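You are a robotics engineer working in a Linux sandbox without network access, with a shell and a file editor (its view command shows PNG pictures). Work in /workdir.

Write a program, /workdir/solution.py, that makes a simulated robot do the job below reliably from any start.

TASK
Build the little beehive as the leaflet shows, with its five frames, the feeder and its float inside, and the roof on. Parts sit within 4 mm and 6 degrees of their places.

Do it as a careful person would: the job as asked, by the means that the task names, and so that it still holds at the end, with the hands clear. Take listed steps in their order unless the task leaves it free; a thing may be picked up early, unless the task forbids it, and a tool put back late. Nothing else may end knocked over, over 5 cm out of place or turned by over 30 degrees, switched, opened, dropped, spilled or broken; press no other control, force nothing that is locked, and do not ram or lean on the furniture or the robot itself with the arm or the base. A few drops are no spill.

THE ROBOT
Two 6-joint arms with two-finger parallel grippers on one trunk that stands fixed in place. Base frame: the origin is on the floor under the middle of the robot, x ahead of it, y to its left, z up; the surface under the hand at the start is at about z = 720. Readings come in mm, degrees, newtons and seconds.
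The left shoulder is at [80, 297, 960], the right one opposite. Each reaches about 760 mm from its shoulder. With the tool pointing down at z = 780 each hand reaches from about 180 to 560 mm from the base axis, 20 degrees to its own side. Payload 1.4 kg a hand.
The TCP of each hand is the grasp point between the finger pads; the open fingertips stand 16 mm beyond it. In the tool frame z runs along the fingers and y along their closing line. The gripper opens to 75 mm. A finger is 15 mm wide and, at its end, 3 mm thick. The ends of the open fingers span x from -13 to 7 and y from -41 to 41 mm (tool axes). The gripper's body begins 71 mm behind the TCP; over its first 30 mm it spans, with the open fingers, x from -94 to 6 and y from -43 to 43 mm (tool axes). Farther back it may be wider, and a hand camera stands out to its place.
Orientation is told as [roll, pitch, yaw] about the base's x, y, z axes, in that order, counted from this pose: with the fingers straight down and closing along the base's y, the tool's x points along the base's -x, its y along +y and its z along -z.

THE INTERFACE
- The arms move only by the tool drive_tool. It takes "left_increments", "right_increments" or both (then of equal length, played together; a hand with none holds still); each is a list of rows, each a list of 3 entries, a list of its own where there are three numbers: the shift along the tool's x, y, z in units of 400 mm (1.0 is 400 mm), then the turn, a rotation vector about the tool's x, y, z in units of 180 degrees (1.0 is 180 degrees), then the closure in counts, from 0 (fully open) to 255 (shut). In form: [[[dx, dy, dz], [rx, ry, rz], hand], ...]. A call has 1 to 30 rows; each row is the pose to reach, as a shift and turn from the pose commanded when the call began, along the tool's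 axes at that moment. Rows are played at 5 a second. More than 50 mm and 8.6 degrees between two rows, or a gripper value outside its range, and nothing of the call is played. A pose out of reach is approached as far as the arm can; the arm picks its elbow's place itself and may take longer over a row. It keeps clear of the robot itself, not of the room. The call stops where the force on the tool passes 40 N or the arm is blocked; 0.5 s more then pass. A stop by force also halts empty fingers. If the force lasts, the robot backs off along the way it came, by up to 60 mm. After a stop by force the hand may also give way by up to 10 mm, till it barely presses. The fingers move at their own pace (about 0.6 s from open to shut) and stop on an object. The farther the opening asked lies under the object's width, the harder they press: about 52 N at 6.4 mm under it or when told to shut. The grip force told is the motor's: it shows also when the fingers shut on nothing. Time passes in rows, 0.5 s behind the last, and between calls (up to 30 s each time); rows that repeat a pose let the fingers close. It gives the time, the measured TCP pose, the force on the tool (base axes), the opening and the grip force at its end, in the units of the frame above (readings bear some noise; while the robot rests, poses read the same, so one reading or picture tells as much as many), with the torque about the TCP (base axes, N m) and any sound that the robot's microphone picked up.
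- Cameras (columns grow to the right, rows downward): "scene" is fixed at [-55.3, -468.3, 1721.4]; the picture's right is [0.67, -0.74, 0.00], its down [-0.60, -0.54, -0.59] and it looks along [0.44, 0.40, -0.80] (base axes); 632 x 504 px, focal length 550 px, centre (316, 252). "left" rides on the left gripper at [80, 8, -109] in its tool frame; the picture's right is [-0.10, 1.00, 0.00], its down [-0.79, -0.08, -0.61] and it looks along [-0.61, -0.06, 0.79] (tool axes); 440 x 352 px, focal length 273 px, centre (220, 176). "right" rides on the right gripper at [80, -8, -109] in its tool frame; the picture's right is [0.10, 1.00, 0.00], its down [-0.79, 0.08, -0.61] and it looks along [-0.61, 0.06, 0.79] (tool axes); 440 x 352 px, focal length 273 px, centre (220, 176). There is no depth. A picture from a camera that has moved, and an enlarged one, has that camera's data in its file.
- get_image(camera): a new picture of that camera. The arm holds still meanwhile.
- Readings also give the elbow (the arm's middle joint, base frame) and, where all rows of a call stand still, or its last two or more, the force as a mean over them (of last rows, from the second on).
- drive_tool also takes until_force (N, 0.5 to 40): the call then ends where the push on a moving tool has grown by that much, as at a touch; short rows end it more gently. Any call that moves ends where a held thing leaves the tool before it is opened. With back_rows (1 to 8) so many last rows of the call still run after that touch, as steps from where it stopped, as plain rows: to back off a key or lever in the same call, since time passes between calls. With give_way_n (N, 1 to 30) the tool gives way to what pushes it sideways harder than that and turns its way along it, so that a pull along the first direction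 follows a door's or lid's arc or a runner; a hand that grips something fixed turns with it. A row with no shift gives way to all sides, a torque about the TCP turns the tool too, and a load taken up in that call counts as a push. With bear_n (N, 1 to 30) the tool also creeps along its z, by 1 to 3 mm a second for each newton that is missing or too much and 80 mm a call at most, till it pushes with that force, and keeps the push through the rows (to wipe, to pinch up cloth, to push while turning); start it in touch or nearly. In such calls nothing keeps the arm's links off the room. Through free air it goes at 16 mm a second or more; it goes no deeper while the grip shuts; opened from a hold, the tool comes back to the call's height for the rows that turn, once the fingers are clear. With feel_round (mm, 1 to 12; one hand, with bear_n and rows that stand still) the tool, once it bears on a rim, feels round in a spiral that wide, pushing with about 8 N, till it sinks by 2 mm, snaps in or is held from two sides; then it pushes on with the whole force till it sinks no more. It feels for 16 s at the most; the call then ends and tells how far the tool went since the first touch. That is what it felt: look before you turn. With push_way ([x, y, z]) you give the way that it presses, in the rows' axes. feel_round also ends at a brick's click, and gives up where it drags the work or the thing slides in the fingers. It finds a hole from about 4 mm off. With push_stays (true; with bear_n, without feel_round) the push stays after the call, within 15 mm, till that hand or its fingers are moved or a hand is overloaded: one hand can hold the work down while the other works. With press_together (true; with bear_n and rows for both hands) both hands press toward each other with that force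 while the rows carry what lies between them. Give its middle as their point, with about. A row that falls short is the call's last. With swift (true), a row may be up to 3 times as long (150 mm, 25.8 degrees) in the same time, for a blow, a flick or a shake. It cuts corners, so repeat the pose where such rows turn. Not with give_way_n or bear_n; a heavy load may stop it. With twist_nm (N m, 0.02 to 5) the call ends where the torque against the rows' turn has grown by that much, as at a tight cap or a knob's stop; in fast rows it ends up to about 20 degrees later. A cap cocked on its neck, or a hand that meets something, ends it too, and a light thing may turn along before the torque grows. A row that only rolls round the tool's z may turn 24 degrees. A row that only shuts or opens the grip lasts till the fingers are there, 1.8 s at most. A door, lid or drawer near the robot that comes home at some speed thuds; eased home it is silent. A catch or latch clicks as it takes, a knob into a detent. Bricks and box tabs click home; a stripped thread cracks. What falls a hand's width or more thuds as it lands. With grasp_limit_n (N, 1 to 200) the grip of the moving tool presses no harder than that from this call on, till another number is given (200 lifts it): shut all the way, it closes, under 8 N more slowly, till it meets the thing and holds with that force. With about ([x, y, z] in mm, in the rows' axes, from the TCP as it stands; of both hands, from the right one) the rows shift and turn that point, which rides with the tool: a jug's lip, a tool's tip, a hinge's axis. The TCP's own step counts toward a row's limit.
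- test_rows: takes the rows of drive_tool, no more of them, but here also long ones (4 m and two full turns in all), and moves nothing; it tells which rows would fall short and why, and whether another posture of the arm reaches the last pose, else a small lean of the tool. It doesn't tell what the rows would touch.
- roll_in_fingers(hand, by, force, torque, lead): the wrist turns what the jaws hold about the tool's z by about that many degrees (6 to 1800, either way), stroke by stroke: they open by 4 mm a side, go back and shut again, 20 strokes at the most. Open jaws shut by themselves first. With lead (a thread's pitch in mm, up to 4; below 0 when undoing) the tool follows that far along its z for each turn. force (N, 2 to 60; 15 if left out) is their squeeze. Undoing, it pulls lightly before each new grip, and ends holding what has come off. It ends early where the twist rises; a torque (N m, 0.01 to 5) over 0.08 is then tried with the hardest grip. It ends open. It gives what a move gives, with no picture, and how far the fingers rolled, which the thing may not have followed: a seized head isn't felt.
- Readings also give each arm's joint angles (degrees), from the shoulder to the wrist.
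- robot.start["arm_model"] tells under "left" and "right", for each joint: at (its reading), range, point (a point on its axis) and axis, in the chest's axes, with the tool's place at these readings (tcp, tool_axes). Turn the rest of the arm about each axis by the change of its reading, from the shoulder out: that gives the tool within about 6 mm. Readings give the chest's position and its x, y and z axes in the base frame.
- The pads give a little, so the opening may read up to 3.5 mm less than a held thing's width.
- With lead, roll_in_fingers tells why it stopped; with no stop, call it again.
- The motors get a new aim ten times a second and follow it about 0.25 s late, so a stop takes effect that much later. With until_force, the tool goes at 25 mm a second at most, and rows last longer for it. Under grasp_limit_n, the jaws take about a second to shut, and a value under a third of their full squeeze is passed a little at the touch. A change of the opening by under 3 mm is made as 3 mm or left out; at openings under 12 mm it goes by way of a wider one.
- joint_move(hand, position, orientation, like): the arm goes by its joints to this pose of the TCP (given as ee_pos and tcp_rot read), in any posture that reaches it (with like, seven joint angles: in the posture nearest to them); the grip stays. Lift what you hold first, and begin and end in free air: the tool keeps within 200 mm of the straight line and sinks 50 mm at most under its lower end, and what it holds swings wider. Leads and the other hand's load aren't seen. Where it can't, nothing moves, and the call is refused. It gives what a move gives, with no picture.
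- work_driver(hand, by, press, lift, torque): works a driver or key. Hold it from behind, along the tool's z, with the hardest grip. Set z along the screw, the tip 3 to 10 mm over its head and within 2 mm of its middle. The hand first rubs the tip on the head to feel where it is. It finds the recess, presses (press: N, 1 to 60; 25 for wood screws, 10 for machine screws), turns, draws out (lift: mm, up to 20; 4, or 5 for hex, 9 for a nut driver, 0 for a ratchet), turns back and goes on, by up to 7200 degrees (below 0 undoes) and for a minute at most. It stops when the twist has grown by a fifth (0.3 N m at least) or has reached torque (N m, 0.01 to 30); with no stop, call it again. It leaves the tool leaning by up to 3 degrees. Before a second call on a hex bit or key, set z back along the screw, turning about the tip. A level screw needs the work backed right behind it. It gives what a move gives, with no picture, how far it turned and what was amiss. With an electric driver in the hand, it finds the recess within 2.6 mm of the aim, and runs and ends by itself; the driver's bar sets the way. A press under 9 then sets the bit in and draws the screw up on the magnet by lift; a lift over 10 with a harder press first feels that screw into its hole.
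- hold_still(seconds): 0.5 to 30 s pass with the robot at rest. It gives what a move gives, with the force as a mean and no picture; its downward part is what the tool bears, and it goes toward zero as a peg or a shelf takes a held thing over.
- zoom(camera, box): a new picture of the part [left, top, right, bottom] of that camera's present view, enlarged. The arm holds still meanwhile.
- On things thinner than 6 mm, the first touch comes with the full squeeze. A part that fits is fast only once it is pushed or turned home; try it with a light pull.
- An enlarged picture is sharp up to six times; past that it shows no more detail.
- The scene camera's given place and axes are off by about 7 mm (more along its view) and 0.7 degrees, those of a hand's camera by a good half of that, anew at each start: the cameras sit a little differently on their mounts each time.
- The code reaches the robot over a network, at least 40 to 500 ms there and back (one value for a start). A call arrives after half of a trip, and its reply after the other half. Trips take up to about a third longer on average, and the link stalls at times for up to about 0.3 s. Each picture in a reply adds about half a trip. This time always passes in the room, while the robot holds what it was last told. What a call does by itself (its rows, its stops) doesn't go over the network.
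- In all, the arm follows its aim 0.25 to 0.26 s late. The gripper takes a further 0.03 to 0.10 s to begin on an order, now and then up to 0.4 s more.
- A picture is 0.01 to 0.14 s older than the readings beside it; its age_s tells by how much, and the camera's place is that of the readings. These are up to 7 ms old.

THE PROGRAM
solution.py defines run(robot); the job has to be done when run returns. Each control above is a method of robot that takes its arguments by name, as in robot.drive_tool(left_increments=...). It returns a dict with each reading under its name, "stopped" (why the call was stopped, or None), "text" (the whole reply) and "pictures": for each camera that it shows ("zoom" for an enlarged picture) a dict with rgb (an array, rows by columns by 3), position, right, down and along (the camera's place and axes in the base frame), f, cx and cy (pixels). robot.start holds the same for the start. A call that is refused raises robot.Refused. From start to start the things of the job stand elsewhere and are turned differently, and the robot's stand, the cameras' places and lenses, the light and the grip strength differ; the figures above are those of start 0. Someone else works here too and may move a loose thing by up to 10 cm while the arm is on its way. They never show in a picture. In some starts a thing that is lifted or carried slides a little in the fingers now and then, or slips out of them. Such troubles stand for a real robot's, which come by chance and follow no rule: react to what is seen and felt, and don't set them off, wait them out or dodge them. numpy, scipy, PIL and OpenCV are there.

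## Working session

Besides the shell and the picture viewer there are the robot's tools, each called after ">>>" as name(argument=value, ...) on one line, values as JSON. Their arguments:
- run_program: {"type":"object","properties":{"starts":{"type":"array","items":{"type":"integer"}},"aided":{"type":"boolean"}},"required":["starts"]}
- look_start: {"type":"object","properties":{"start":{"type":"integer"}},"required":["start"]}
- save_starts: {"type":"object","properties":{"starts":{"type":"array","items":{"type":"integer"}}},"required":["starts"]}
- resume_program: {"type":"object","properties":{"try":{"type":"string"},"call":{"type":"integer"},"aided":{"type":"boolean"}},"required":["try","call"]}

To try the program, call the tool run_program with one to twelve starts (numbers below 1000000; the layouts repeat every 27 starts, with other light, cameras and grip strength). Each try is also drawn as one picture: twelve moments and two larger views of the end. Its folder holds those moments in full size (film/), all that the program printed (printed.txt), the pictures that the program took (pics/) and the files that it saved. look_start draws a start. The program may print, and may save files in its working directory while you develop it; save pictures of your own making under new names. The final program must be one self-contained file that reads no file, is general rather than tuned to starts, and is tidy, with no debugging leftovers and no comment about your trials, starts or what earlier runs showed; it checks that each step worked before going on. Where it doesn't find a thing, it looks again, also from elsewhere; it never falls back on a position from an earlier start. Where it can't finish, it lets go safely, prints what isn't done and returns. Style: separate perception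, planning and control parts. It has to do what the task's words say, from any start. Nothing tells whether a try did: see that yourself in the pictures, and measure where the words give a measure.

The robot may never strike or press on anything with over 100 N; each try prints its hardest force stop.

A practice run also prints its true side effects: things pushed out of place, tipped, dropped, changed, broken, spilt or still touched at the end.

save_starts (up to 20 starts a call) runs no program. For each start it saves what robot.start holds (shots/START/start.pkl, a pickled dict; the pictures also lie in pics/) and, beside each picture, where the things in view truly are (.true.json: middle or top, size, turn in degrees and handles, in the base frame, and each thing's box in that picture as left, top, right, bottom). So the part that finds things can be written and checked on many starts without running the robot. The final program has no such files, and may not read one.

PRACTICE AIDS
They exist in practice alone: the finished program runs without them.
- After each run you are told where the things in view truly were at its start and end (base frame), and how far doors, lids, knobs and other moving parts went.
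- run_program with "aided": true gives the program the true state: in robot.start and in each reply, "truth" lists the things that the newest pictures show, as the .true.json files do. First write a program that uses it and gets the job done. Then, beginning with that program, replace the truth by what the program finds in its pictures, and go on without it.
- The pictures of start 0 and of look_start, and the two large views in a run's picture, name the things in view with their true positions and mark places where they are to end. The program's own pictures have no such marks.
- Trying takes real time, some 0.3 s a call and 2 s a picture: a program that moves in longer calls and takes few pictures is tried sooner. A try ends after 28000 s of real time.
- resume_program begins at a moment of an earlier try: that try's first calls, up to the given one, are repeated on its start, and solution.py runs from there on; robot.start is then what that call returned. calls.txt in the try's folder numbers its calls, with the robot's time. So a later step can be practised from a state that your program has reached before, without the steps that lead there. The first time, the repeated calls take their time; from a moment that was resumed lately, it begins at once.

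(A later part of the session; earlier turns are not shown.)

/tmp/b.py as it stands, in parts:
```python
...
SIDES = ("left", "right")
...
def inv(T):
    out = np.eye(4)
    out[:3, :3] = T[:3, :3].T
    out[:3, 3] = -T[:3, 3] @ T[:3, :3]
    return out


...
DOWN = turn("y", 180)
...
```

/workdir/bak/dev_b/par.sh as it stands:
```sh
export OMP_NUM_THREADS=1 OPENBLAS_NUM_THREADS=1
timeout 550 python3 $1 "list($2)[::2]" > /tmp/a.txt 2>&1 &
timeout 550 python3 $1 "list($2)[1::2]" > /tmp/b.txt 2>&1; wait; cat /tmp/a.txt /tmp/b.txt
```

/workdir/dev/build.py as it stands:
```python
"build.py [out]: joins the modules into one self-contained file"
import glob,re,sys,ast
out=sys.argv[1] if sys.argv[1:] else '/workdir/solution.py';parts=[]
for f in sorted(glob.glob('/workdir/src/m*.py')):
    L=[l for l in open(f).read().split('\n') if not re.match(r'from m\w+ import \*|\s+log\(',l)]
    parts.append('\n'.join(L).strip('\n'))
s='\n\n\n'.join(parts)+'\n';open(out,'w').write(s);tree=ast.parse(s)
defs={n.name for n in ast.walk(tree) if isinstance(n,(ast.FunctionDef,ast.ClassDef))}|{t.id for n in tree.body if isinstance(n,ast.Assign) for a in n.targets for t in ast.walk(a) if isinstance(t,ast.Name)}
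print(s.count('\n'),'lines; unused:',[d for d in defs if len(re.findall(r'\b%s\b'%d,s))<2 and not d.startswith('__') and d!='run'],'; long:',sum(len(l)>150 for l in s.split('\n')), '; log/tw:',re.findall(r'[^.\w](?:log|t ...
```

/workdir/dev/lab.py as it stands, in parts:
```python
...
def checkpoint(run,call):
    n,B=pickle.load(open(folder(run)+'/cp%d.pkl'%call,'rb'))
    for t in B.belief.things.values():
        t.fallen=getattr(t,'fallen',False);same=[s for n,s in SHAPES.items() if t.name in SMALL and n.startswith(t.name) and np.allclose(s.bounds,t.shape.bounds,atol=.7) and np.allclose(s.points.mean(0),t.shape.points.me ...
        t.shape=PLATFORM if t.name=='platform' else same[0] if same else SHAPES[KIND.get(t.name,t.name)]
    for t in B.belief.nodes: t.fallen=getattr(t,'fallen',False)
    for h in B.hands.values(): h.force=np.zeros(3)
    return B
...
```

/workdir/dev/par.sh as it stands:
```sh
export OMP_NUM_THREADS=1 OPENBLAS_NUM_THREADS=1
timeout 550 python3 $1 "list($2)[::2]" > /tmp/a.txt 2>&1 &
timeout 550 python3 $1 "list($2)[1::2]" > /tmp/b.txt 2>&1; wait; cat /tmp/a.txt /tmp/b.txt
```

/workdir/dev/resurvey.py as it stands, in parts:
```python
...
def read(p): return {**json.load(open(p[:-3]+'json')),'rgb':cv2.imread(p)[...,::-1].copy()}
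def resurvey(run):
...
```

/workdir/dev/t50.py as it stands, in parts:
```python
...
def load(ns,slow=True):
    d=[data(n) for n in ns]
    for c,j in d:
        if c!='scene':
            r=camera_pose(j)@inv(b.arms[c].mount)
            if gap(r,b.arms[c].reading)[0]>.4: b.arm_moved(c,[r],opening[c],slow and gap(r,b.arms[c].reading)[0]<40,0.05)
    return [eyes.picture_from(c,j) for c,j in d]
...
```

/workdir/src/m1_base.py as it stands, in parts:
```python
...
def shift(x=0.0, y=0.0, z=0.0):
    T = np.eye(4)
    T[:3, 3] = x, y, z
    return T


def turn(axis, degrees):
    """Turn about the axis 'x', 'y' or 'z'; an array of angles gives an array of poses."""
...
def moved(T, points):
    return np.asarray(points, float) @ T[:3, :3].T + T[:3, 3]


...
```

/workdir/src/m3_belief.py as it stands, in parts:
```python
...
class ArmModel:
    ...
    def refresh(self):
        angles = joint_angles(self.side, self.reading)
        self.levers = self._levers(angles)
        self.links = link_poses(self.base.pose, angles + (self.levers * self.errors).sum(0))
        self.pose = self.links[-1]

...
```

```bash
cd /workdir; sed -n 1,150p src/ma_scout.py; sed -n 195,250p src/m5_search.py
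```

```text
from m9_hand import *

# ======================================================================================
# Control 2: moving the cameras, to find things and to learn the arms' errors
# ======================================================================================


def bearing_from(side, target):
    return np.arctan2(*(target - SHOULDER[side])[1::-1]) / DEG


class Scout:
    # Spots (x, y) of the bench that the left hand searches; the right hand takes their mirror images.
    LOOKOUTS = ((420, 350), (430, 680), (400, 60), (240, 400), (240, 80), (520, 200))

    def __init__(self, belief, eyes, hands):
        self.belief, self.eyes, self.hands = belief, eyes, hands
        self.elbow_room = Space.ARM_GAP + 17
        self.album = []  # the pictures that the survey reviews

    def park(self, side):
        if self.hands[side].load is None and gap(self.hands[side].pose, PARKED[side])[0] > 30:
            self.hands[side].travel(PARKED[side])

    def _go_to_first(self, side, tools, keep_off=()):
        """Takes a hand to the first of these poses that is well clear, also of some more shapes; tells whether there was one."""
        hand = self.hands[side]
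        space, tries = hand.space(), 0
        for tool in tools:
            points = space.points(tool)
            clear = clearance(points, space.fixed, 30) >= 30 and clearance(points, keep_off, self.elbow_room) >= self.elbow_room
            if tries < 12 and clear and space.room(tool) > 17:
                if tool is hand.pose:
                    return True
                tries += 1
                if space.route(hand.pose, tool):
                    with contextlib.suppress(Blocked):
                        hand.travel(tool)
                        return True
        return False

    def turn_to(self, side, target, distance, elevation, bearing=None):
        """Points a hand's camera at a place; tells whether it could."""
        return self._go_to_first(side, viewpoints(self.belief, side, target, distance, elevation, bearing)[:150])

    def _take(self, camera):
        """A picture, of which the album gets a copy."""
        picture = self.eyes.take(camera)
        self.album.append(copy.copy(picture))
        if camera in SIDES:
            self.album[-1].camera = PastCamera(self.belief.arms[camera])
        return picture

    def search(self, camera, wanted):
        """Takes a picture, corrects the belief by it, and searches it for those of the wanted things that are lost."""
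        picture = self._take(camera)
        self.eyes.explain([picture])
        for thing in wanted:
            if thing.lost:
                self.eyes.find(picture, thing)

    def confirm(self, thing, side=None, elevation=60, aside=0):
        """Looks at a thing from near by; a loose thing that doesn't show there is lost again."""
        side = side or SIDES[int(thing.middle[1] < 0)]
        distance = 300 if thing.name in SMALL else 380
        if self.turn_to(side, thing.middle, distance, elevation - 15 * thing.fallen, bearing_from(side, thing.middle) + aside):
            picture = self._take(side)
            if self.belief.family(thing) == [self.belief.things["floor"]]:
                self.eyes.settle_front(picture, thing)
            if self.eyes.explain([picture], [thing]).denies(self.belief.family(thing)):
                self.belief.lose(thing)
                self.eyes.find(picture, thing)
            if thing.fallen and not thing.lost:  # only an enlarged picture tells which way up it lies
                picture = self.eyes.take(side, surrounds(thing, 25))
                self.belief.lose(thing)
                thing.fallen = not self.eyes.find(picture, thing)

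    def locate(self, wanted):
        """Searches for lost things: with the fixed camera, then with the hands' cameras from ever other places."""
        unsure = [thing for thing in wanted if thing.lost]
        free = [side for side in SIDES if self.hands[side].load is None]
        for side in free:
            self.park(side)
        views = [("scene", None, 0)] + [(side, np.array([x, y * (1 if side == "left" else -1), TABLE + 20.0]), aside)
                                        for aside in (0, 60, -60) for x, y in self.LOOKOUTS for side in free]
        for camera, spot, aside in views:
            if spot is None or self.turn_to(camera, spot, 400, 62, bearing_from(camera, spot) + aside):
                self.search(camera, unsure)
            for thing in list(unsure):
                if not thing.lost:
                    self.confirm(thing, None if len(free) == 2 else free[0])
                    if not thing.lost:
                        unsure.remove(thing)
            if not unsure:
                return
        raise Lost("can't find: " + ", ".join(thing.name for thing in unsure))

    def _keep(self, camera, around=None):
        """A picture that has corrected the belief and stays of use when its camera has moved on."""
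        picture = self.eyes.take(camera, around)
        self.eyes.explain([picture])
        picture.camera = Standpoint(picture.camera)
        return picture

    def trace(self, thing, likely):
        """Searches for a large part that has fallen, in pictures from ever more sides."""
        spot = np.r_[thing.middle[:2], TABLE + 40]
        nearer = SIDES[int(spot[1] < 0)]
        for side in SIDES:
            self.park(side)
        pictures = [self._keep("scene", spot + 170 * np.array([(1, 1, 0.3), (-1, -1, -0.3), (1, -1, 0), (-1, 1, 0)]))]
        for side, distance, aside in ((nearer, 400, 60), (nearer, 520, 100), (other_side(nearer), 520, 40)):
            self.park(other_side(side))
            self.hands[side].grip(75)
            for elevation, bearing in ((80, 0), (50, aside), (50, -aside)):
                if self.turn_to(side, spot, distance, elevation, bearing_from(side, spot) + bearing):
                    pictures.append(self._keep(side))
            if Tumble(self.belief, thing, pictures, surroundings(self.belief)[1:]).find(self.eyes, likely):
                log("NOTE traced", thing.name, thing.middle, "tilt %.0f" % (np.arccos(thing.pose[2, 2]) / DEG))
                return
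        raise Lost(f"can't find the {thing.name}")

    def survey(self):
        """Finds everything, then looks from more sides till both arms' errors are well known."""
        things = self.belief.things
        for stage in STAGES:
            self.locate([things[name] for name in stage])
        for side, rack in (("left", "wall rack"), ("right", "frame rack")):
            self.park(other_side(side))
            for name, elevation, aside in (("floor", 70, 60), (rack, 50, -50), ("floor", 45, -30)):
                self.confirm(things[name], side, elevation, aside)
        self.park("right")
        self.eyes.review(self.album)
        self.album.clear()
        self.eyes.measure_platform()

    def watch(self, side, stage, keep_off):
        """Sets a hand where its camera best sees a part go in, out of the way of these shapes; else parks it."""
        hand = self.hands[side]
        hand.grip(75)
        tools = viewpoints(self.belief, side, stage.middle, 400, 35)
        for corner in HAND_CORNERS[::3]:
            places = (tools @ np.r_[corner, 1])[:, :3]
            apart = [shape.distance(moved(inv(T), places)) for shape, T in keep_off + hand.space().other_arm]
            tools = tools[np.min(apart, axis=0) > self.elbow_room]
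        tools = list(tools[::max(1, len(tools) // 160)])
        ratings = [stage.vagueness((tool @ hand.model.mount)[:3, 3]) for tool in tools]
        uv, depth = self.eyes.picture_from(side, self.eyes.lenses[side]).project(stage.middle)
        if 300 < depth < 560 and np.abs(uv - (220, 100)).max() < 65:
            tools, ratings = tools + [hand.pose], ratings + [0.8 * stage.vagueness(hand.model.camera.pose[:3, 3])]
        return sight

    def settle_front(self, picture, thing):
        """Turns a nearly symmetric thing round if the picture suits that better."""
        before, results = self.belief.snapshot(), []
        for _ in range(2):
            trial = self.belief.snapshot()
            results.append(self._fit([picture]).evidence([thing]))
            self.belief.restore(trial)
            self.belief.reframe(thing, thing.shape, turn("z", 180))
        self.belief.restore(before)
        log("front", np.array(results))
        if results[1] > results[0] + 5:
            self.belief.reframe(thing, thing.shape, turn("z", 180))

    def choose(self, pictures, thing, guesses, least=0.42):
        """Sets a thing at the guess (parent, local pose, deviations) that the pictures bear out best, the first if in doubt.

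        Tells whether it shows there, by this share of its edges at least, and whether it is clearly at none of the later guesses.
        """
        before, results = self.belief.snapshot(), []
        for k, guess in enumerate(guesses):
            self.belief.restore(before)
            self.belief.put(thing, *guess)
            fit = self._fit(pictures)
            share, count = fit.seen([thing])
            singles = [fit.seen([thing], single) for single in range(len(pictures))]
            share = min([share] + [part + 0.25 for part, samples in singles if samples >= 30])  # no picture may flatly deny it
            results.append(((share - 0.4) * count * (0.85 if k else 1) - 2 * (k > 0), share, count, self.belief.snapshot()))
        log("choose", thing.name, *["%.2f/%d" % r[1:3] for r in results])
        _, share, count, best = max(results, key=lambda result: result[0])
        self.belief.restore(best)
        return share > least and count >= 10, all(share < 0.42 and count >= 10 for _, share, count, _ in results[1:])

    def review(self, pictures):
        """Fits many pictures anew and all at once, so that they outvote a false match in an early one; that holds if it is clearly better."""
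        belief, before = self.belief, self.belief.snapshot()
        belief.cov = np.zeros_like(belief.cov)
        as_it_is = Fit(belief, pictures).seen(belief.known())[0]
        belief.cov = belief.first_cov.copy()
        for name in (*RACKS, *LOOSE):
            belief.loosen(belief.things[name], spread((10, 10, 0), (0, 0, 0.1 if name in RACKS else 2)) + self.LEVEL)
        anew = Fit(belief, pictures).seen(belief.known())[0]
        log("review", "%.3f %.3f" % (as_it_is, anew))
        if anew > as_it_is + 0.025:
            belief.cov = before[0]
        else:
            belief.restore(before)

    def measure_platform(self):
        """Only the fixed camera sees the edge of the robot's platform clearly enough."""
        platform = self.belief.things["platform"]
        platform.shape = PLATFORM_EDGE
        self.look("scene")
        platform.shape = PLATFORM
```

```bash
cd /workdir; cat src/m3_belief.py; cat dev/lab.py | head -80; cat dev/t57.py dev/t58.py
```

```text
from m2_shapes import *

# ======================================================================================
# Perception 1: the belief. One Kalman filter holds the poses of all things and cameras and
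# the errors of both arms, so that every picture improves all of them.
# ======================================================================================


def spread(mm, degrees):
    """Standard deviations of a twist; each argument is one number or three."""
    return np.r_[np.broadcast_to(mm, 3), np.broadcast_to(degrees, 3) * DEG]


class Node:
    """A pose that is counted from a parent: another node, an arm's tool, or the base frame (None)."""

    def __init__(self, name, shape, parent, local, index):
        self.name, self.shape, self.parent, self.local, self.index = name, shape, parent, local, index
        self.lost = self.fallen = False

    @property
    def pose(self):
        return self.local if self.parent is None else self.parent.pose @ self.local

    @property
    def middle(self):
        return moved(self.pose, self.shape.middle)

    @property
    def corners(self):
        return moved(self.pose, self.shape.corners)

    @property
    def line(self):
        """This node and the nodes that it rides on."""
        return [self] + (self.parent.line if isinstance(self.parent, Node) else [])

    def jacobian(self, size):
        J = np.zeros((6, size)) if self.parent is None else self.parent.jacobian(size)
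        J[:, self.index] += adjoint(self.pose)
        return J


class ArmModel:
    """Where an arm truly is, given its reading: offsets, sag and backlash of its joints."""

    # Rows: fixed offset, sag under the hand's weight, backlash, and a rest that changes as the arm moves.
    EXPECTED = np.array([[0] * 6, [0, 0.4, 0, 1.5, 2.0, 1.0], [0, 0, 0, 0.1, 0.1, 0.05], [0] * 6])
    SPREAD = np.array([[2.0] * 6, [0, 0.8, 0.8, 1.2, 1.5, 1.5], [0, 0.05, 0.05, 0.08, 0.08, 0.08], [0.11] + [0.08] * 5])
    PAN_PLAY = 0.16
    HAND_MASS_AT = (-40, 0, -110)
    USUAL_LEVERS = np.array([0, 1.3, 1.1, 0.25, 0, 0])

    def __init__(self, belief, side, reading, mount):
        self.side, self.name = side, side
        self.base = belief.add_node(side + " base", None, None, shift(*SHOULDER[side]), spread(5, 1.0))
        self.errors, self.index = self.EXPECTED.copy(), belief.add_states(self.SPREAD.ravel())
        self.mount = mount
        self.camera = belief.add_node(side + " camera", None, self, mount, spread(3, 0.4))
        self.reading, self.opening = reading, 75.0
        self.refresh()

    def refresh(self):
        angles = joint_angles(self.side, self.reading)
        self.levers = self._levers(angles)
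        self.links = link_poses(self.base.pose, angles + (self.levers * self.errors).sum(0))
        self.pose = self.links[-1]

    def _levers(self, angles):
        """How much each kind of error counts in each joint in this posture."""
        links = link_poses(np.eye(4), angles)
        mass = moved(links[-1], self.HAND_MASS_AT)
        torque = np.array([(mass - T[:3, 3])[:2] @ T[1::-1, "xyz".index(axis)].dot(np.diag([1, -1])) for T, (_, axis) in zip(links, JOINTS)])
        return np.array([np.ones(6), torque / 300, np.tanh(torque / 3), np.ones(6)])

    def _true_angles(self, tools):
        return joint_angles(self.side, shift(*SHOULDER[self.side]) @ inv(self.base.pose) @ np.asarray(tools))

    def command_for(self, tool):
        """The reading at which the tool truly stands at this pose."""
        angles = true = self._true_angles(tool)
        for _ in range(2):
            angles = true - (self._levers(angles) * self.errors).sum(0)
        return tool_at(self.side, angles)

    def slack(self, tools):
        """How many degrees the tightest joint has left at one true tool pose or many."""
        true = self._true_angles(tools)
        return np.minimum(slack(true - self.errors[0] - self.USUAL_LEVERS * self.errors[1]), slack(true) + 3)

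    def jacobian(self, size):
        J = self.base.jacobian(size)
        axes = np.array([adjoint(T)[:, 3 + "xyz".index(axis)] for T, (_, axis) in zip(self.links, JOINTS)]).T
        J[:, self.index] += np.tile(axes, 4) * self.levers.ravel() * DEG
        return J

    def shapes(self):
        return hand_shapes(self.pose, self.opening) + [(shape, self.links[k]) for k, shape in LINKS.items()]


class PastCamera:
    """A hand's camera at an earlier reading of its arm, by what is now believed of that arm's lasting errors."""

    def __init__(self, arm):
        self.arm, self.reading = arm, arm.reading

    def _node(self):
        arm = copy.copy(self.arm)
        arm.reading, arm.errors = self.reading, arm.errors * [[1], [1], [1], [0]]
        arm.refresh()
        return Node(arm.camera.name, None, arm, arm.camera.local, arm.camera.index)

    @property
    def pose(self):
        return self._node().pose

    def jacobian(self, size):
        return self._node().jacobian(size)


def camera_pose(picture):
    T = shift(*picture["position"])
    u, _, v = np.linalg.svd(np.array([picture["right"], picture["down"], picture["along"]]).T)
    T[:3, :3] = u @ v
    return T


def tool_reading(reply, side):
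    return pose_from_reading(reply[side + "_ee_pos"], reply[side + "_tcp_rot"])


class Belief:
    IN_RACK = spread((0.7, 0.3, 0.2), (0.3, 0.05, 0.1))

    def __init__(self, start):
        self.cov = np.zeros((0, 0))
        self.nodes, self.things, self.arms = [], {}, {}
        pictures = start["pictures"]
        self.cameras = {"scene": self.add_node("scene camera", None, None, camera_pose(pictures["scene"]), spread(6, 0.6))}
        for side in SIDES:
            reading = tool_reading(start, side)
            self.arms[side] = ArmModel(self, side, reading, inv(reading) @ camera_pose(pictures[side]))
            self.cameras[side] = self.arms[side].camera
        self._pin([self.cameras["scene"]] + [arm.base for arm in self.arms.values()])
        self.things["platform"] = self.add_node("platform", PLATFORM, None, np.eye(4), spread((5, 0, 0), 0))
        for name in (*RACKS, *LOOSE):
            root = self.things[name] = self.add_node(name, SHAPES[name], None, np.eye(4), np.zeros(6))
            root.lost = True
            for part, kind, _ in RACKS.get(name, ()):
                self.things[part] = self.add_node(part, SHAPES[kind], root, SLOTS[part][1], self.IN_RACK)
        self.first_cov = self.cov.copy()

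    def _pin(self, nodes):
        """Pictures tell only how things stand to each other, so these nodes' mean place on the floor is taken as given."""
        D = sum((adjoint(shift(*-node.pose[:3, 3])) @ node.jacobian(len(self.cov)))[:2] for node in nodes)
        self.cov -= self.cov @ D.T @ np.linalg.solve(D @ self.cov @ D.T, D @ self.cov)

    def add_states(self, deviations):
        old = len(self.cov)
        self.cov = np.pad(self.cov, (0, len(deviations)))
        self.cov[old:, old:] = np.diag(np.square(deviations))
        return slice(old, len(self.cov))

    def add_node(self, name, shape, parent, local, deviations):
        self.nodes.append(Node(name, shape, parent, local, self.add_states(deviations)))
        return self.nodes[-1]

    def known(self):
        return [thing for thing in self.things.values() if not any(node.lost for node in thing.line)]

    def in_racks(self):
        return [thing for thing in self.known() if thing.parent and thing.parent.name in RACKS]

    def family(self, thing):
        """The thing and all that rides on it."""
        return [other for other in self.things.values() if thing in other.line]

    def put(self, thing, parent, local, deviations):
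        """Sets a thing at a new pose, forgetting what was known of it."""
        thing.parent, thing.local, thing.lost = parent, local, False
        self.cov[thing.index] = self.cov[:, thing.index] = 0
        self.loosen(thing, deviations)

    def lose(self, thing, fallen=False):
        """The thing's place is no longer known, nor, if it has fallen, which way up it lies."""
        thing.lost, thing.fallen = True, thing.fallen or fallen

    def reframe(self, thing, shape, T):
        """From now on the thing is counted as this shape, which stands so in its present axes."""
        F = np.eye(len(self.cov))
        F[thing.index, thing.index] = adjoint(inv(T))
        self.cov, thing.shape, thing.local = F @ self.cov @ F.T, shape, thing.local @ T

    def loosen(self, node, deviations, frame=np.eye(4)):
        """The node may have moved by this much along and about a frame that is given in its own axes."""
        A = adjoint(frame)
        self.cov[node.index, node.index] += A @ np.diag(np.square(deviations)) @ A.T

    def loosen_alike(self, things, deviation):
        """These things may all have made the same shift, of about this vector (base frame) either way."""
        change = np.zeros(len(self.cov))
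        for thing in things:
            change[thing.index][:3] = deviation @ thing.pose[:3, :3]
        self.cov += np.outer(change, change)

    def attach(self, thing, parent):
        """From now on the thing moves with this parent."""
        F, pose = np.eye(len(self.cov)), thing.pose
        F[thing.index] = adjoint(inv(pose)) @ self.relative(thing, parent)
        self.cov = F @ self.cov @ F.T
        thing.parent, thing.local = parent, pose if parent is None else inv(parent.pose) @ pose

    def correct(self, change):
        for node in self.nodes:
            node.local = node.local @ step(change[node.index])
        for arm in self.arms.values():
            arm.errors = arm.errors + change[arm.index].reshape(4, 6)
            arm.refresh()

    def snapshot(self):
        return (self.cov.copy(), [(node.shape, node.parent, node.local, node.lost) for node in self.nodes],
                [arm.errors.copy() for arm in self.arms.values()])

    def restore(self, snapshot):
        self.cov = snapshot[0].copy()
        for node, state in zip(self.nodes, snapshot[1]):
            node.shape, node.parent, node.local, node.lost = state
        for arm, errors in zip(self.arms.values(), snapshot[2]):
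            arm.errors = errors.copy()
            arm.refresh()

    def arm_moved(self, side, readings, opening, slow, jolt):
        """Follows an arm through these readings; jolt (degrees) is what a contact or a load may add."""
        arm = self.arms[side]
        travel = np.diff(joint_angles(side, np.array([arm.reading, *readings])), axis=0)
        keep = np.exp(-np.abs(travel).sum(0) / 15 - 0.03 * (0.5 + np.abs(travel).sum()))
        play = arm.errors[3, 0]
        for pan in travel[:, 0]:
            play = np.clip(play - pan, -arm.PAN_PLAY, arm.PAN_PLAY)
        keep[0] = 0.8 * np.exp(-np.abs(travel[:, 0]).sum() / 0.4)
        arm.errors[3] *= keep
        arm.errors[3, 0] = 0.8 * play if slow else 0.0
        rest = slice(arm.index.stop - 6, arm.index.stop)
        self.cov[rest] *= keep[:, None]
        self.cov[:, rest] *= keep
        self.cov[rest, rest] += np.diag(arm.SPREAD[3] ** 2 * (1 - keep ** 2) + jolt ** 2)
        arm.reading, arm.opening = readings[-1], opening
        arm.refresh()

    def relative(self, thing, other):
        """How the thing's pose as seen from the other node (a twist in the base frame) changes with the states."""
        return thing.jacobian(len(self.cov)) - (0 if other is None else other.jacobian(len(self.cov)))

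    def observe(self, thing, other, expected, deviations, frame=np.eye(4)):
        """The thing is known to stand so, counted from the other node; an infinite deviation says nothing."""
        known = np.isfinite(deviations)
        A = adjoint(inv(frame))[known]
        D = A @ adjoint(inv(thing.pose)) @ self.relative(thing, other)
        gain = self.cov @ D.T @ np.linalg.inv(D @ self.cov @ D.T + np.diag(deviations[known] ** 2))
        self.correct(gain @ A @ twist_of(inv(thing.pose) @ other.pose @ expected))
        self.cov -= gain @ D @ self.cov
        self.cov = (self.cov + self.cov.T) / 2

    def doubt(self, thing, other):
        """Largest standard deviation (mm) of the thing's corners as seen from the other node."""
        D = adjoint(inv(thing.pose)) @ self.relative(thing, other)
        A = np.array([adjoint(shift(*-corner))[:3] for corner in thing.shape.corners]) @ D
        return float(np.sqrt(np.einsum("cin,nm,cim->ci", A, self.cov, A, optimize=True).max()))

    def robot_shapes(self):
        return TRUNK[1:] + [part for arm in self.arms.values() for part in arm.shapes()]
"harness for experiments: logs calls, saves overlays, checkpoints, records belief operations for offline replay"
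from dbg import *
import builtins,time,os,traceback,io
def log(*a):
    with open('log.txt' if LIVE[0] else '/dev/stdout','a') as o: print(ROBOT[0].n,*[' '.join('%.1f'%v for v in x) if isinstance(x,np.ndarray) else x for x in a],file=o)
builtins.log=log;builtins.tw=tw
from mc_build import *
import mc_build,mb_handle,sys
sys.modules['mb_build']=mc_build
mc_build.print=mb_handle.print=lambda *a:(log('PRINT',*a),LIVE[0] and builtins.print(ROBOT[0].n,*a))
READS=('head pan','joints allow','_mean force','stops so far','joints al','_ee_pos','_tcp_rot','_force:','_ft_torque','_grip_width','_joint','_elbow','time:','chest','truth')
class Logged:
    def __init__(s,robot): s.r=robot;s.n=0;s.start=robot.start;s.Refused=robot.Refused;s.truth=[];s.pics=0
    def __getattr__(s,k):
        f=getattr(s.r,k)
        def g(**a):
            s.n+=1;s.last=r=f(**a)
            if k=='drive_tool':
                s.truth=[];side='left' if 'left_increments' in a else 'right';extra=[l for l in r['text'].split('\n') if not any(w in l[:26] for w in READS) and l!=r['stopped']]
                with open('looks.txt','a') as o: print(s.n,'drive',side,len(a[side+'_increments']),r[side+'_ee_pos'],r[side+'_force'],r[side+'_grip_width'],r['stopped'] or '',extra,file=o)
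                if r['stopped'] or extra: log('!!',(r['stopped'] or '')[:110],extra)
            else: s.truth+=r.get('truth') or []
            return r
        return g
ROBOT=[None];DEPTH=[0];LIVE=[True]
class Names(pickle.Pickler):
    def persistent_id(s,o):
        if isinstance(o,Node): return ('node',o.name)
        if isinstance(o,ArmModel): return ('arm',o.name)
        if isinstance(o,Shape): return ('shape',next(k for k in SHAPES if SHAPES[k] is o))
        if isinstance(o,Picture): return ('pic',o.camera.name,cv2.imencode('.png',np.ascontiguousarray(o.rgb),[cv2.IMWRITE_PNG_COMPRESSION,1])[1].tobytes(),o.focal,tuple(o.centre),tuple(o.table_colour))
TRUE={'floor':'hive floor','end wall':'hive end wall','back wall':'hive back wall','front wall':'hive front wall','runner':'notched runner','frame':'comb frame','feeder':'syrup feeder','float':'feeder float','cork':'feed hole cork','roof':'hive roof'}
def true_error(belief,thing,truth):
    "estimated minus true place of the thing's middle in the hive, in the thing's axes"
    F=[u for u in truth if u['name']=='hive floor'];c=[np.array(u['centre']) for u in truth if u['name']==TRUE.get(KIND[thing.name],thing.name)]
    if not F or not c: return None
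    fl=belief.things['floor'];T=on_table(*F[0]['centre'][:2],F[0]['yaw'])@shift(0,19.1,0);L=inv(fl.pose)@thing.pose
    e=min((moved(L,thing.shape.middle)-moved(inv(T),p) for p in c),key=np.linalg.norm)
    return e@L[:3,:3] if np.linalg.norm(e)<25 else None
LASTF=[]
def true_place(B,s,truth):
    "true offset of a part from its place, in the hive's axes"
    F=[u for u in truth if u['name']=='hive floor'];c=[u for u in truth if u['name']==TRUE.get(KIND[s.name],s.name)]
    F=F or LASTF;LASTF[:]=F[:1]
    if not F or not c: return None
    T=on_table(*F[0]['centre'][:2],F[0]['yaw'])@shift(0,19.1,0);m=moved(s.place,(0,0,14) if s.name=='crown board' else SHAPES[KIND[s.name]].middle)
    u=min(c,key=lambda u:np.linalg.norm(moved(inv(T),u['centre'])-m))
    return np.r_[moved(inv(T),u['centre'])-m,(u['yaw']-F[0]['yaw']+45)%90-45,u['tilt']]
def pictures_seen(eyes,sight):
    n=ROBOT[0].n;os.makedirs('ov',exist_ok=True)
    f=sight
    for k,P in enumerate(f.pictures):
        m=n-len(f.pictures)+1+k
        cv2.imwrite(f'ov/{m:04d}.jpg',overlay(f,P,1.5 if P.size[0]<500 else 1.0444)[...,::-1],[cv2.IMWRITE_JPEG_QUALITY,90])
        with open('looks.txt','a') as o: print(m,P.camera.name,round(P.focal),' '.join(f'{t.name}:{q/c:.2f}/{c:.0f}' for t,q,c in zip(f.things,f.found[k],f.count[k]) if c>5),file=o)
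def recorded(cls,name):
    f=getattr(cls,name)
    def g(self,*a,**k):
        top=LIVE[0] and ROBOT[0] and not DEPTH[0]
        if top:
            with open('ops.bin','ab') as o: Names(o).dump((ROBOT[0].n,cls.__name__,name,a,k,ROBOT[0].truth if name in('explain','choose') else None))
        DEPTH[0]+=1
        try: r=f(self,*a,**k)
        finally: DEPTH[0]-=1
        if top and name=='explain' and OVERLAYS[0]: pictures_seen(self,r)
        if top and name=='choose' and OVERLAYS[0]: s=self.belief.snapshot();pictures_seen(self,Fit(self.belief,a[0]));self.belief.restore(s)
        return r
    setattr(cls,name,g)
OVERLAYS=[True]
for n in 'put lose loosen loosen_alike attach observe arm_moved reframe'.split(): recorded(Belief,n)
for n in 'explain find loosen settle_front choose measure_platform'.split(): recorded(Eyes,n)
def blame(b,sp,tool,full=False):
    pts=sp.points(tool);name=lambda f:next((t.name for t in b.things.values() if t.shape is f[0] and np.allclose(t.pose,f[1])),{id(POSTS):'posts',id(BACKDROP):'backdrop',id(TABLE_TOP[0]):'table'}.get(id(f[0]),'arm'))
    r,f=min(((clearance(pts,[f],30),f) for f in sp.fixed+sp.other_arm),key=lambda x:x[0]);k=f[0].distance(moved(inv(f[1]),pts)).argmin()
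    return name(f)+('/hand' if k<len(sp.bare_hand) else '/load' if k<len(sp.hand) else '/link')+(' %.1f at %s'%(r,moved(inv(tool),pts[k]).round()) if full else '')
def start_no(): return int(os.getcwd().split('start')[-1].split('_')[0])
def wire(B,r):
    for o in (B.eyes,*B.hands.values()): o.robot=r
def save(B,name):
    r=ROBOT[0];wire(B,None);pickle.dump((r.n,B),open(f'cp{r.n}.pkl','wb'));wire(B,r);log('==',name,'t=%.0f'%(time.time()-T0[0]))
from resurvey import *
import copy
class PastCamera:
    def __init__(self, arm):
        self.arm, self.reading = arm, arm.reading
    def _node(self):
        arm = copy.copy(self.arm)
        arm.reading, arm.errors = self.reading, arm.errors * [[1], [1], [1], [0]]
        arm.refresh()
        return Node(arm.camera.name, None, arm, arm.camera.local, arm.camera.index)
    @property
    def pose(self): return self._node().pose
    def jacobian(self, size): return self._node().jacobian(size)
def get(run):
    B,prior,album=pickle.load(open(f'/tmp/sv/{run}.pkl','rb'));b=B.belief;P=[];now={s:b.arms[s].reading for s in SIDES}
    for t in b.things.values(): t.shape=PLATFORM if t.name=='platform' else SHAPES[KIND.get(t.name,t.name)]
    for name,p,rs in album:
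        for s in SIDES: b.arms[s].reading=rs[s];b.arms[s].refresh()
        pic=B.eyes.picture_from(name,read(p));pic.who=name
        if name!='scene': pic.camera=PastCamera(b.arms[name])
        P.append(pic)
    for s in SIDES: b.arms[s].reading=now[s];b.arms[s].refresh()
    return B,prior,P
def tally(b,P):
    K=b.known();out=[]
    for p in P:
        v=View(b,p,K,1.)
        out.append([x.sum() for x in v.tally(np.zeros(len(v.D)),len(K))] if len(v.A)>=6 else [0,0])
    return np.array(out,float)
def relation(b):
    "each arm's true tool at fixed readings, counted from the floor"
    out=[]
    for s,y in (('left',120),('right',-120)):
        a=copy.copy(b.arms[s]);a.errors=a.errors*[[1],[1],[1],[0]];a.reading=shift(400,y,830)@DOWN;a.refresh();out.append(moved(inv(b.things['floor'].pose),a.pose[:3,3]))
    return np.array(out)
def review(b,prior,P,share=1.):
    cov=b.cov;b.cov=prior[0]*share**2
    for t in b.known():
        if t.parent is None and t.name!='platform': b.loosen(t,spread((10,10,0),(0,0,.1 if t.name in RACKS else 2))*share+Eyes.LEVEL)
    f=Fit(b,P);b.cov=cov;return f
if __name__=='__main__':
    import builtins;builtins.log=lambda *a:None
    for run in eval(sys.argv[1]):
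        if not os.path.exists(f'/tmp/sv/{run}.pkl'): continue
        B,prior,P=get(run);b=B.belief;t0=tally(b,P);r0=relation(b);c=time.process_time();review(b,prior,P);c=time.process_time()-c;t1=tally(b,P)
        print(run,len(P),'before %.3f after %.3f'%(t0[:,0].sum()/t0[:,1].sum(),t1[:,0].sum()/t1[:,1].sum()),'shift',np.linalg.norm(relation(b)-r0,axis=1).round(1),'%.0f s'%c,flush=True)
from t57 import *
import builtins;builtins.log=lambda *a:None
G=checkpoint('67.1042',250).belief
READ=[shift(400,0,800)@DOWN,shift(390,150,785)@turn('x',26)@DOWN,shift(400,100,830)@turn('y',-40)@DOWN,shift(350,-100,830)@turn('z',60)@DOWN]
def tools(b):
    out=[]
    for r in READ:
        pair=[]
        for s in SIDES:
            a=copy.copy(b.arms[s]);a.errors=a.errors*[[1],[1],[1],[0]];a.reading=r if s=='left' else shift(400,0,850)@DOWN;a.refresh();pair.append(a.pose)
        out.append(moved(inv(pair[1]),pair[0][:3,3]))
    return np.array(out)
def rep(tag,b,P):
    t=tally(b,P);print(tag,'%.3f'%(t[:,0].sum()/t[:,1].sum()),'left-right vs good',np.linalg.norm(tools(b)-tools(G),axis=1).round(1),'mounts',*[tw(inv(G.arms[s].camera.local)@b.arms[s].camera.local).round(1) for s in SIDES],flush=True);print('   ',' '.join('%s%.2f'%(p.who[0],a/max(c,1)) for p,(a,c) in zip(P,t)))
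print('067 survey',np.linalg.norm(tools(checkpoint('67.1042',68).belief)-tools(G),axis=1).round(1))
B,prior,P=get('66.1042');b=B.belief;rep('pass 1',b,P);s0=b.snapshot()
for share in (1.,.4):
    b.restore(s0)
    for k in range(3): review(b,prior,P,share);rep(f'share {share} review {k}',b,P)
# from the first guesses of the cameras and arms, the things staying as found
b.restore(s0)
for n,st in zip(b.nodes,prior[1]):
    if n.shape is None or n.parent is not None: n.local=st[2]
for a,e in zip(b.arms.values(),prior[2]): a.errors=e.copy();a.refresh()
for k in range(2): review(b,prior,P);rep('from prior',b,P)
```

```bash
cd /workdir; cat src/m4_track.py | sed -n 1,330p
```

```text
from m3_belief import *

# ======================================================================================
# Perception 2: tracking. The shapes' edges are laid over a picture, matched to edges of the
# right colours, and the belief is corrected by what is left between them.
# ======================================================================================


def colour_features(rgb):
    r, g, b = np.moveaxis(np.log(rgb.astype(np.float32) + 12), -1, 0)
    return np.stack([r - g, b - g, (r + g + b) / 3], -1)


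def sample(image, uv):
    flat = (uv.reshape(len(uv), -1, 2) - 0.5).astype(np.float32)
    values = cv2.remap(image, flat[..., 0], flat[..., 1], cv2.INTER_LINEAR, borderMode=cv2.BORDER_REPLICATE)
    return values.reshape(uv.shape[:-1] + image.shape[2:])


def cast(shapes, origin, rays):
    """For each ray: how far it gets, which shape it hits (-1: none), the material, and 1 if a side face."""
    depth = np.where(rays[:, 2] < -1e-3, (TABLE - 2 - origin[2]) / np.minimum(rays[:, 2], -1e-3), 1e5)
    owner, material, side = np.full(len(rays), -1), np.zeros(len(rays), int), np.zeros(len(rays), int)
    for k, (shape, T) in enumerate(shapes):
        shape, T = shape.boxed(T)
        start, inverse = (origin - T[:3, 3]) @ T[:3, :3], 1 / (T[:3, :3].T @ rays.T + 1e-12)
        a, b = (shape.bounds - start)[..., None] * inverse
        leave = np.maximum(a, b).min(0)
        near = np.nonzero((np.minimum(a, b).max(0) < np.minimum(leave, depth)) & (leave > 0))[0]
        if not len(near):
            continue
        a, b = ((corner - start).T[..., None] * inverse[:, None, near] for corner in (shape.low, shape.high))
        enter = np.minimum(a, b)
        reach = enter.max(0)
        reach[(reach > np.maximum(a, b).min(0)) | (reach < 0)] = 1e9
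        box, column = reach.argmin(0), np.arange(len(near))
        closer = reach[box, column] < depth[near]
        hit, box, column = near[closer], box[closer], column[closer]
        depth[hit], owner[hit], material[hit] = reach[box, column], k, shape.material[box]
        side[hit] = np.abs(T[2, enter[:, box, column].argmax(0)]) < 0.6
    return depth, owner, material, side


class Picture:
    """A picture with its camera and the robot's shapes as they stood; it may be shrunk for coarse work."""

    def __init__(self, camera, rgb, focal, centre, table_colour, robot):
        self.camera, self.rgb, self.focal, self.centre = camera, rgb, focal, np.array(centre, float)
        self.size = np.array(rgb.shape[1::-1])
        self.table_colour, self.robot = table_colour, robot
        self.smooth = cv2.GaussianBlur(rgb.astype(np.float32), (0, 0), 0.7)

    def shrunk(self, factor):
        width, height = self.size // factor
        small = cv2.resize(self.rgb[:height * factor, :width * factor], (width, height), interpolation=cv2.INTER_AREA)
        return self if factor == 1 else Picture(self.camera, small, self.focal / factor, self.centre / factor, self.table_colour, self.robot)

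    def colours(self, uv):
        return colour_features(sample(self.smooth, uv)) - self.table_colour

    def project(self, points):
        local = moved(inv(self.camera.pose), points)
        depth = np.maximum(local[..., 2], 1e-3)
        return self.centre + self.focal * local[..., :2] / depth[..., None], depth

    def inside(self, uv, margin=0):
        return ((uv > margin) & (uv < self.size - margin)).all(-1)

    def rays(self, uv):
        """Rays through pixels, scaled so that the way along them is the depth."""
        return np.c_[(uv - self.centre) / self.focal, np.ones(len(uv))] @ self.camera.pose[:3, :3].T

    def cast(self, shapes, uv):
        return cast(shapes, self.camera.pose[:3, 3], self.rays(uv))

    def pixels(self, spacing, low=(0, 0), high=None):
        high = self.size if high is None else high
        return np.stack(np.meshgrid(*(np.arange(a + spacing / 2, b, spacing) for a, b in zip(low, high))), -1)


def colour_misfit(colours, material, side):
    """Squared distance in hue from a material, in units of its spread, which is wider in the shade.

    Gloss changes how rich a colour shows, so some of that is forgiven.
    """
    expected = COLOUR[material, side]
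    hue = expected[..., :2]
    richness = np.clip((colours[..., :2] * hue).sum(-1) / ((hue ** 2).sum(-1) + 1e-6), 0.8, 1.35)
    shade = 1 + 1.6 * np.maximum(np.minimum(expected[..., 2], -0.5) - 0.15 - colours[..., 2], 0)
    return ((colours[..., :2] - richness[..., None] * hue) ** 2).sum(-1) / (COLOUR_SPREAD[material] * shade) ** 2


def likeness(colours, material):
    """From 0 to 1: how well each colour suits a material, in the light or in the shade."""
    misfit = np.minimum(colour_misfit(colours, material, 0), colour_misfit(colours, material, 1))
    top, side = COLOUR[material, :, 2]
    misfit += (np.maximum(np.maximum(colours[..., 2] - top - 0.2, side - 0.45 - colours[..., 2]), 0) / 0.15) ** 2
    return 1 / (1 + 0.04 * np.exp(np.minimum(misfit, 40) / 2))


class Edges:
    """The edge samples that should show in a picture, and the edges found across each of them."""

    SPACING, ASIDE, REACH = 5.0, 1.8, 13

    def __init__(self, picture, things, shapes):
        self.picture = picture
        columns = [self._samples(k, thing) for k, thing in enumerate(things)]
        self.thing, self.edge, self.points, self.uv, self.depth, self.normal = (np.concatenate(c) for c in zip(*columns))
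        self.keep(picture.cast(shapes, self.uv)[0] > self.depth - 1.2)
        sides = [picture.cast(shapes, self.uv + sign * self.ASIDE * self.normal) for sign in (-1, 1)]
        owner, self.material, self.side = (np.stack([s[k] for s in sides], 1) for k in (1, 2, 3))
        contrast = np.diff(COLOUR[self.material, self.side], axis=1)[:, 0]
        self.keep((owner == self.thing[:, None]).any(1) & (self.material != MATERIAL["robot"]).all(1)
                  & ((np.abs(contrast).max(1) > 0.12) | (owner < 0).any(1)))
        if len(self.uv):
            self._find_candidates()

    def keep(self, mask):
        for name, value in vars(self).items():
            if isinstance(value, np.ndarray):
                setattr(self, name, value[mask])

    def _samples(self, k, thing):
        shape, T = thing.shape, thing.pose
        points = moved(T, shape.points)
        uv, depth = self.picture.project(points)
        along = self.picture.project(points + SAMPLE_STEP * shape.along @ T[:3, :3].T)[0] - uv
        length = np.linalg.norm(along, axis=1) + 1e-9
        shown = (depth > 30) & self.picture.inside(uv, 5) & (points[:, 2] > TABLE + 2)
        chosen = shown & (np.diff(np.cumsum(np.minimum(length, self.SPACING) * shown) // self.SPACING, prepend=0) > 0)
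        normal = (along / length[:, None])[:, ::-1] * [1, -1]
        return np.full(chosen.sum(), k), (shape.edge + 1000 * k)[chosen], points[chosen], uv[chosen], depth[chosen], normal[chosen]

    def _find_candidates(self):
        """Across each sample: where the picture has edges, and how well the colours on both sides fit."""
        across = np.arange(-self.REACH - 2, self.REACH + 2.1, 0.5)
        along = self.normal[:, ::-1] * [-1, 1]
        uv = self.uv[:, None] + across[:, None] * self.normal[:, None]
        profile = sum(sample(self.picture.smooth, uv + d * along[:, None]) for d in (-1.5, 0, 1.5)) / 3
        slope = np.linalg.norm(profile[:, 2:] - profile[:, :-2], axis=2)
        before, middle, after = slope[:, 2:-4], slope[:, 3:-3], slope[:, 4:-2]
        strength = middle / (profile[:, 4:-4].mean(2) + 25)
        peak = (middle > before) & (middle >= after) & (strength > 0.025)
        self.offsets = across[4:-4] + 0.25 * (before - after) / np.minimum(before - 2 * middle + after, -1e-6) * peak
        colours = colour_features(profile) - self.picture.table_colour
        both = colours[:, :-8], colours[:, 8:]
        fit = peak * np.minimum(strength / 0.07, 1)
        for k, colour in enumerate(both):
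            material, side = self.material[:, k, None], self.side[:, k, None]
            fit = fit * np.maximum(np.exp(-colour_misfit(colour, material, side) / 5), np.where(material == 0, 0.3, 0.01))
        expected = np.diff(COLOUR[self.material, self.side][..., 2], axis=1)
        self.fit = fit * np.maximum(np.exp(-((both[1] - both[0])[..., 2] - expected) ** 2 / 0.5), 0.15)

    def gradient(self):
        """How each sample moves across its edge (pixels) with a twist of its thing in the base frame."""
        C, picture = self.picture.camera.pose, self.picture
        local = np.c_[self.normal * picture.focal, -((self.uv - picture.centre) * self.normal).sum(1)]
        way = local / self.depth[:, None] @ C[:3, :3].T
        return np.c_[way, np.cross(self.points, way)]

    def match(self, expected, window):
        """The likeliest offset of each sample's edge near the expected one, and the trust in it."""
        weights = self.fit * np.exp(-0.5 * ((self.offsets - expected[:, None]) / window[:, None]) ** 2)
        total = weights.sum(1)
        return (weights * self.offsets).sum(1) / (total + 1e-9), total / (total + 0.06)


class View:
    """One picture's part in a round of fitting: its edge samples as linear functions of the belief."""

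    SHAPE_ERROR = 0.2

    def __init__(self, belief, picture, things, widest):
        self.edges = edges = Edges(picture, things, [(thing.shape, thing.pose) for thing in things] + picture.robot)
        shown, column = np.unique(edges.thing, return_inverse=True)
        self.D = np.concatenate([belief.relative(things[k], picture.camera) for k in shown] + [np.zeros((0, len(belief.cov)))])
        self.A = np.zeros((len(edges.uv), len(self.D)))
        np.put_along_axis(self.A, 6 * column[:, None] + np.arange(6), edges.gradient(), 1)
        vague = np.sqrt(np.maximum(((self.A @ (self.D @ belief.cov @ self.D.T)) * self.A).sum(1), 0))
        blur = self.SHAPE_ERROR * picture.focal / edges.depth
        self.least = np.hypot(0.72, blur)
        self.window = np.maximum(np.clip(1.5 * vague + 1, 1, min(widest, 7)), self.least)
        self.shared = (0.25 ** 2 + blur ** 2) / 2

    def pull(self, twists, trust):
        """The information and the pull of the edges that match once the things have moved by these twists."""
        offsets, matched = self.edges.match(self.A @ twists, self.window)
        variance = self.window ** 2 / 2 + np.bincount(self.edges.edge, matched)[self.edges.edge] * self.shared
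        weighted = self.A.T * (trust[self.edges.thing] * matched / variance)
        self.window = np.maximum(self.window * 0.76, self.least)
        return weighted @ self.A, weighted @ offsets

    def tally(self, twists, count):
        """For each thing: how many samples found their edge, and how many there are."""
        matched = self.edges.match(self.A @ twists, np.maximum(self.window, 1.15 * self.least))[1]
        return np.bincount(self.edges.thing, matched, count), np.bincount(self.edges.thing, minlength=count)


class Fit:
    """Corrects the belief by pictures: from shrunk ones and wide windows, where it is vague, down to the full ones."""

    def __init__(self, belief, pictures, ignored=()):
        self.belief, self.pictures, self.things = belief, pictures, belief.known()
        self.trust = np.array([thing not in ignored for thing in self.things])
        self.change, self.gain = np.zeros(len(belief.cov)), None
        self.found, self.count = np.zeros((2, len(pictures), len(self.things)))
        reach = np.array([self._vagueness(picture) for picture in pictures])
        for _ in range(6 if self.things else 0):
            factor = np.clip(np.ceil(reach / 6), 1, 4).astype(int)
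            last = reach.max() < 1.6 and self.gain is not None
            self._round([picture.shrunk(f) for picture, f in zip(pictures, factor)], reach / factor)
            reach = np.minimum(reach / 2.2, np.where(factor == 1, 1.5, 6.0 * (factor - 1)))
            if last or self.gain is None:
                break
        if self.gain is not None:
            D, K = self.gain
            B = belief.cov @ D.T
            belief.cov -= B @ ((K + K.T) / 2) @ B.T
        for k, j in zip(*np.nonzero(self.count)):
            if self.things[j].name in SMALL:
                self.found[k, j] *= self._filled(pictures[k], j)

    def _filled(self, picture, j):
        """From 0 to 1: whether a small thing's colour fills its outline and ends there, since its few edges could be anything's."""
        thing = self.things[j]
        outline = picture.project(thing.corners)[0]
        margin = 0.25 * np.ptp(outline, axis=0).min() + 3
        low, high = np.clip([outline.min(0) - margin, outline.max(0) + margin], 0, picture.size)
        spacing = max(1.0, np.sqrt(np.prod(high - low)) / 40)
        pixels = picture.pixels(spacing, low, high)
        if pixels.size < 50:
            return 1.0
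        owner = picture.cast([(other.shape, other.pose) for other in self.things] + picture.robot, pixels.reshape(-1, 2))[1].reshape(pixels.shape[:2])
        away = spacing * cv2.distanceTransform((owner != j).astype(np.uint8), cv2.DIST_L2, 3)
        alike = likeness(picture.colours(pixels), thing.shape.material[0])
        inside, around = alike[owner == j], alike[(owner < 0) & (away > 2) & (away < margin) & (thing.parent is None)]
        return np.clip((inside.sum() + 1) / (len(inside) + 1) - 2 * around.sum() / (len(around) + 1), 0, 0.4) / 0.4

    def _vagueness(self, picture):
        """How far (pixels) the vaguest thing in view may show from where it is believed to be."""
        worst = 0.0
        for thing in self.things:
            middle = thing.middle
            uv, depth = picture.project(middle)
            if picture.inside(uv, -60) and depth > 30:
                A = picture.camera.pose[:3, :2].T @ adjoint(shift(*-middle))[:3] @ self.belief.relative(thing, picture.camera)
                worst = max(worst, np.sqrt(np.diag(A @ self.belief.cov @ A.T).max()) * picture.focal / depth)
        return 1.5 * worst + 1

    def _round(self, pictures, widest):
        views = {k: View(self.belief, picture, self.things, widest[k]) for k, picture in enumerate(pictures)}
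        views = {k: view for k, view in views.items() if len(view.A) >= 6}
        if not views:
            return
        D = np.concatenate([view.D for view in views.values()])
        S, cuts = D @ self.belief.cov @ D.T, np.cumsum([len(view.D) for view in views.values()])[:-1]
        done, twists = D @ self.change, np.zeros(len(D))
        for _ in range(9):
            blocks, pulls = zip(*(view.pull(part, self.trust) for view, part in zip(views.values(), np.split(twists, cuts))))
            H = linalg.block_diag(*blocks)
            system = np.eye(len(D)) + H @ S
            pull = np.linalg.solve(system, np.concatenate(pulls) + H @ done)
            twists = S @ pull - done
        for (k, view), part in zip(views.items(), np.split(twists, cuts)):
            self.found[k], self.count[k] = view.tally(part, len(self.things))
        change = self.belief.cov @ (D.T @ pull)
        self.belief.correct(change - self.change)
        self.change, self.gain = change, (D, np.linalg.solve(system, H))

    def seen(self, things, pictures=slice(None)):
        """The share of these things' edge samples that found an edge, and how many there were."""
        chosen = [thing in things for thing in self.things]
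        count = self.count[pictures, chosen].sum()
        return self.found[pictures, chosen].sum() / max(count, 1), count

    def evidence(self, things):
        """Edges found count for these things' poses, edges missed against them."""
        share, count = self.seen(things)
        return (share - 0.55) * count

    def shows(self, things):
        share, count = self.seen(things)
        return count >= 10 and share >= 0.5

    def denies(self, things):
        """Whether the things are missing in the pictures as a whole, and no single picture shows them clearly."""
        share, count = self.seen(things)
        singles = [self.seen(things, k) for k in range(len(self.pictures))]
        return count >= 10 and share < 0.5 and not any(count >= 80 and share > 0.65 for share, count in singles)
```

```bash
cd /workdir/dev; sed -i "s/import builtins;builtins.log=lambda \*a:None\n//" resurvey.py; cat > t59.py <<'EOF'
from resurvey import *
import builtins
builtins.log=lambda *a:print(*a,flush=True) if a and a[0]=='review' else None
for run in eval(sys.argv[1]):
    c=time.process_time();resurvey(run);print('cpu %.0f'%(time.process_time()-c))
EOF
mkdir -p /tmp/sv_old; cp /tmp/sv/* /tmp/sv_old/ 2>/dev/null; bash par.sh t59.py "['66.1042','66.1036','65.1030','64.1013']"
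```

```text
review 0.663 0.770
66.1042 ok 30
cpu 36
review 0.801 0.813
65.1030 ok 31
cpu 28
review 0.824 0.829
66.1036 ok 22
cpu 20
review 0.798 0.806
64.1013 ok 33
cpu 38
```

```bash
cd /workdir/dev; cat > t60.py <<'EOF'
from resurvey import *
import copy,builtins;builtins.log=lambda *a:None
G=checkpoint('67.1042',250).belief
READ=[shift(400,0,800)@DOWN,shift(390,150,785)@turn('x',26)@DOWN,shift(400,100,830)@turn('y',-40)@DOWN,shift(350,-100,830)@turn('z',60)@DOWN]
def tools(b):
    out=[]
    for r in READ:
        pair=[]
        for s in SIDES:
            a=copy.copy(b.arms[s]);a.errors=a.errors*[[1],[1],[1],[0]];a.reading=r if s=='left' else shift(400,0,850)@DOWN;a.refresh();pair.append(a.pose)
        out.append(moved(inv(pair[1]),pair[0][:3,3]))
    return np.array(out)
for d in ('sv_old','sv'):
    b=pickle.load(open(f'/tmp/{d}/66.1042.pkl','rb'))[0].belief
    print(d,np.linalg.norm(tools(b)-tools(G),axis=1).round(1))
EOF
OMP_NUM_THREADS=1 python3 t60.py; bash par.sh fake.py "range(20,24)" | tail -30
```

```text
sv_old [21.7 19.  18.5 23.9]
sv [4.3 6.1 4.2 3.2]
20 ok 525,220 51s 346 
22 ok 475,220 47s 327 
21 ok 375,320 45s 347 
23 ok 375,320 31s 317 end wal[site 11 [ 327  121 -165]] {('END', 'roof', 'install', 'take', 'take'): -6}
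```

```bash
cd /workdir; cp -r src bak/src_t; python3 dev/build.py; cp solution.py bak/built_068.py; diff bak/built_064.py solution.py; wc solution.py; python3 -c "import ast;ast.parse(open('solution.py').read())"
```

```text
3282 lines; unused: [] ; long: 0 ; log/tw: []
6a7
> import copy
495a497,516
> class PastCamera:
>     """A hand's camera at an earlier reading of its arm, by what is now believed of that arm's lasting errors."""
> 
>     def __init__(self, arm):
>         self.arm, self.reading = arm, arm.reading
> 
>     def _node(self):
>         arm = copy.copy(self.arm)
>         arm.reading, arm.errors = self.reading, arm.errors * [[1], [1], [1], [0]]
>         arm.refresh()
>         return Node(arm.camera.name, None, arm, arm.camera.local, arm.camera.index)
> 
>     @property
>     def pose(self):
>         return self._node().pose
> 
>     def jacobian(self, size):
>         return self._node().jacobian(size)
> 
> 
525a547
>         self.first_cov = self.cov.copy()
1160a1183,1196
>     def review(self, pictures):
>         """Fits many pictures anew and all at once, so that they outvote a false match in an early one; that holds if it is clearly better."""
>         belief, before = self.belief, self.belief.snapshot()
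>         belief.cov = np.zeros_like(belief.cov)
>         as_it_is = Fit(belief, pictures).seen(belief.known())[0]
>         belief.cov = belief.first_cov.copy()
>         for name in (*RACKS, *LOOSE):
>             belief.loosen(belief.things[name], spread((10, 10, 0), (0, 0, 0.1 if name in RACKS else 2)) + self.LEVEL)
>         anew = Fit(belief, pictures).seen(belief.known())[0]
>         if anew > as_it_is + 0.025:
>             belief.cov = before[0]
>         else:
>             belief.restore(before)
> 
2345a2382
>         self.album = []  # the pictures that the survey reviews
2372c2409,2417
<     def search(self, camera, wanted, around=None):
---
>     def _take(self, camera):
>         """A picture, of which the album gets a copy."""
>         picture = self.eyes.take(camera)
>         self.album.append(copy.copy(picture))
>         if camera in SIDES:
>             self.album[-1].camera = PastCamera(self.belief.arms[camera])
>         return picture
> 
>     def search(self, camera, wanted):
2374c2419
<         picture = self.eyes.take(camera, around)
---
>         picture = self._take(camera)
2385c2430
<             picture = self.eyes.take(side)
---
>             picture = self._take(side)
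2449a2495,2496
>         self.eyes.review(self.album)
>         self.album.clear()
  3282  20970 176671 solution.py
```

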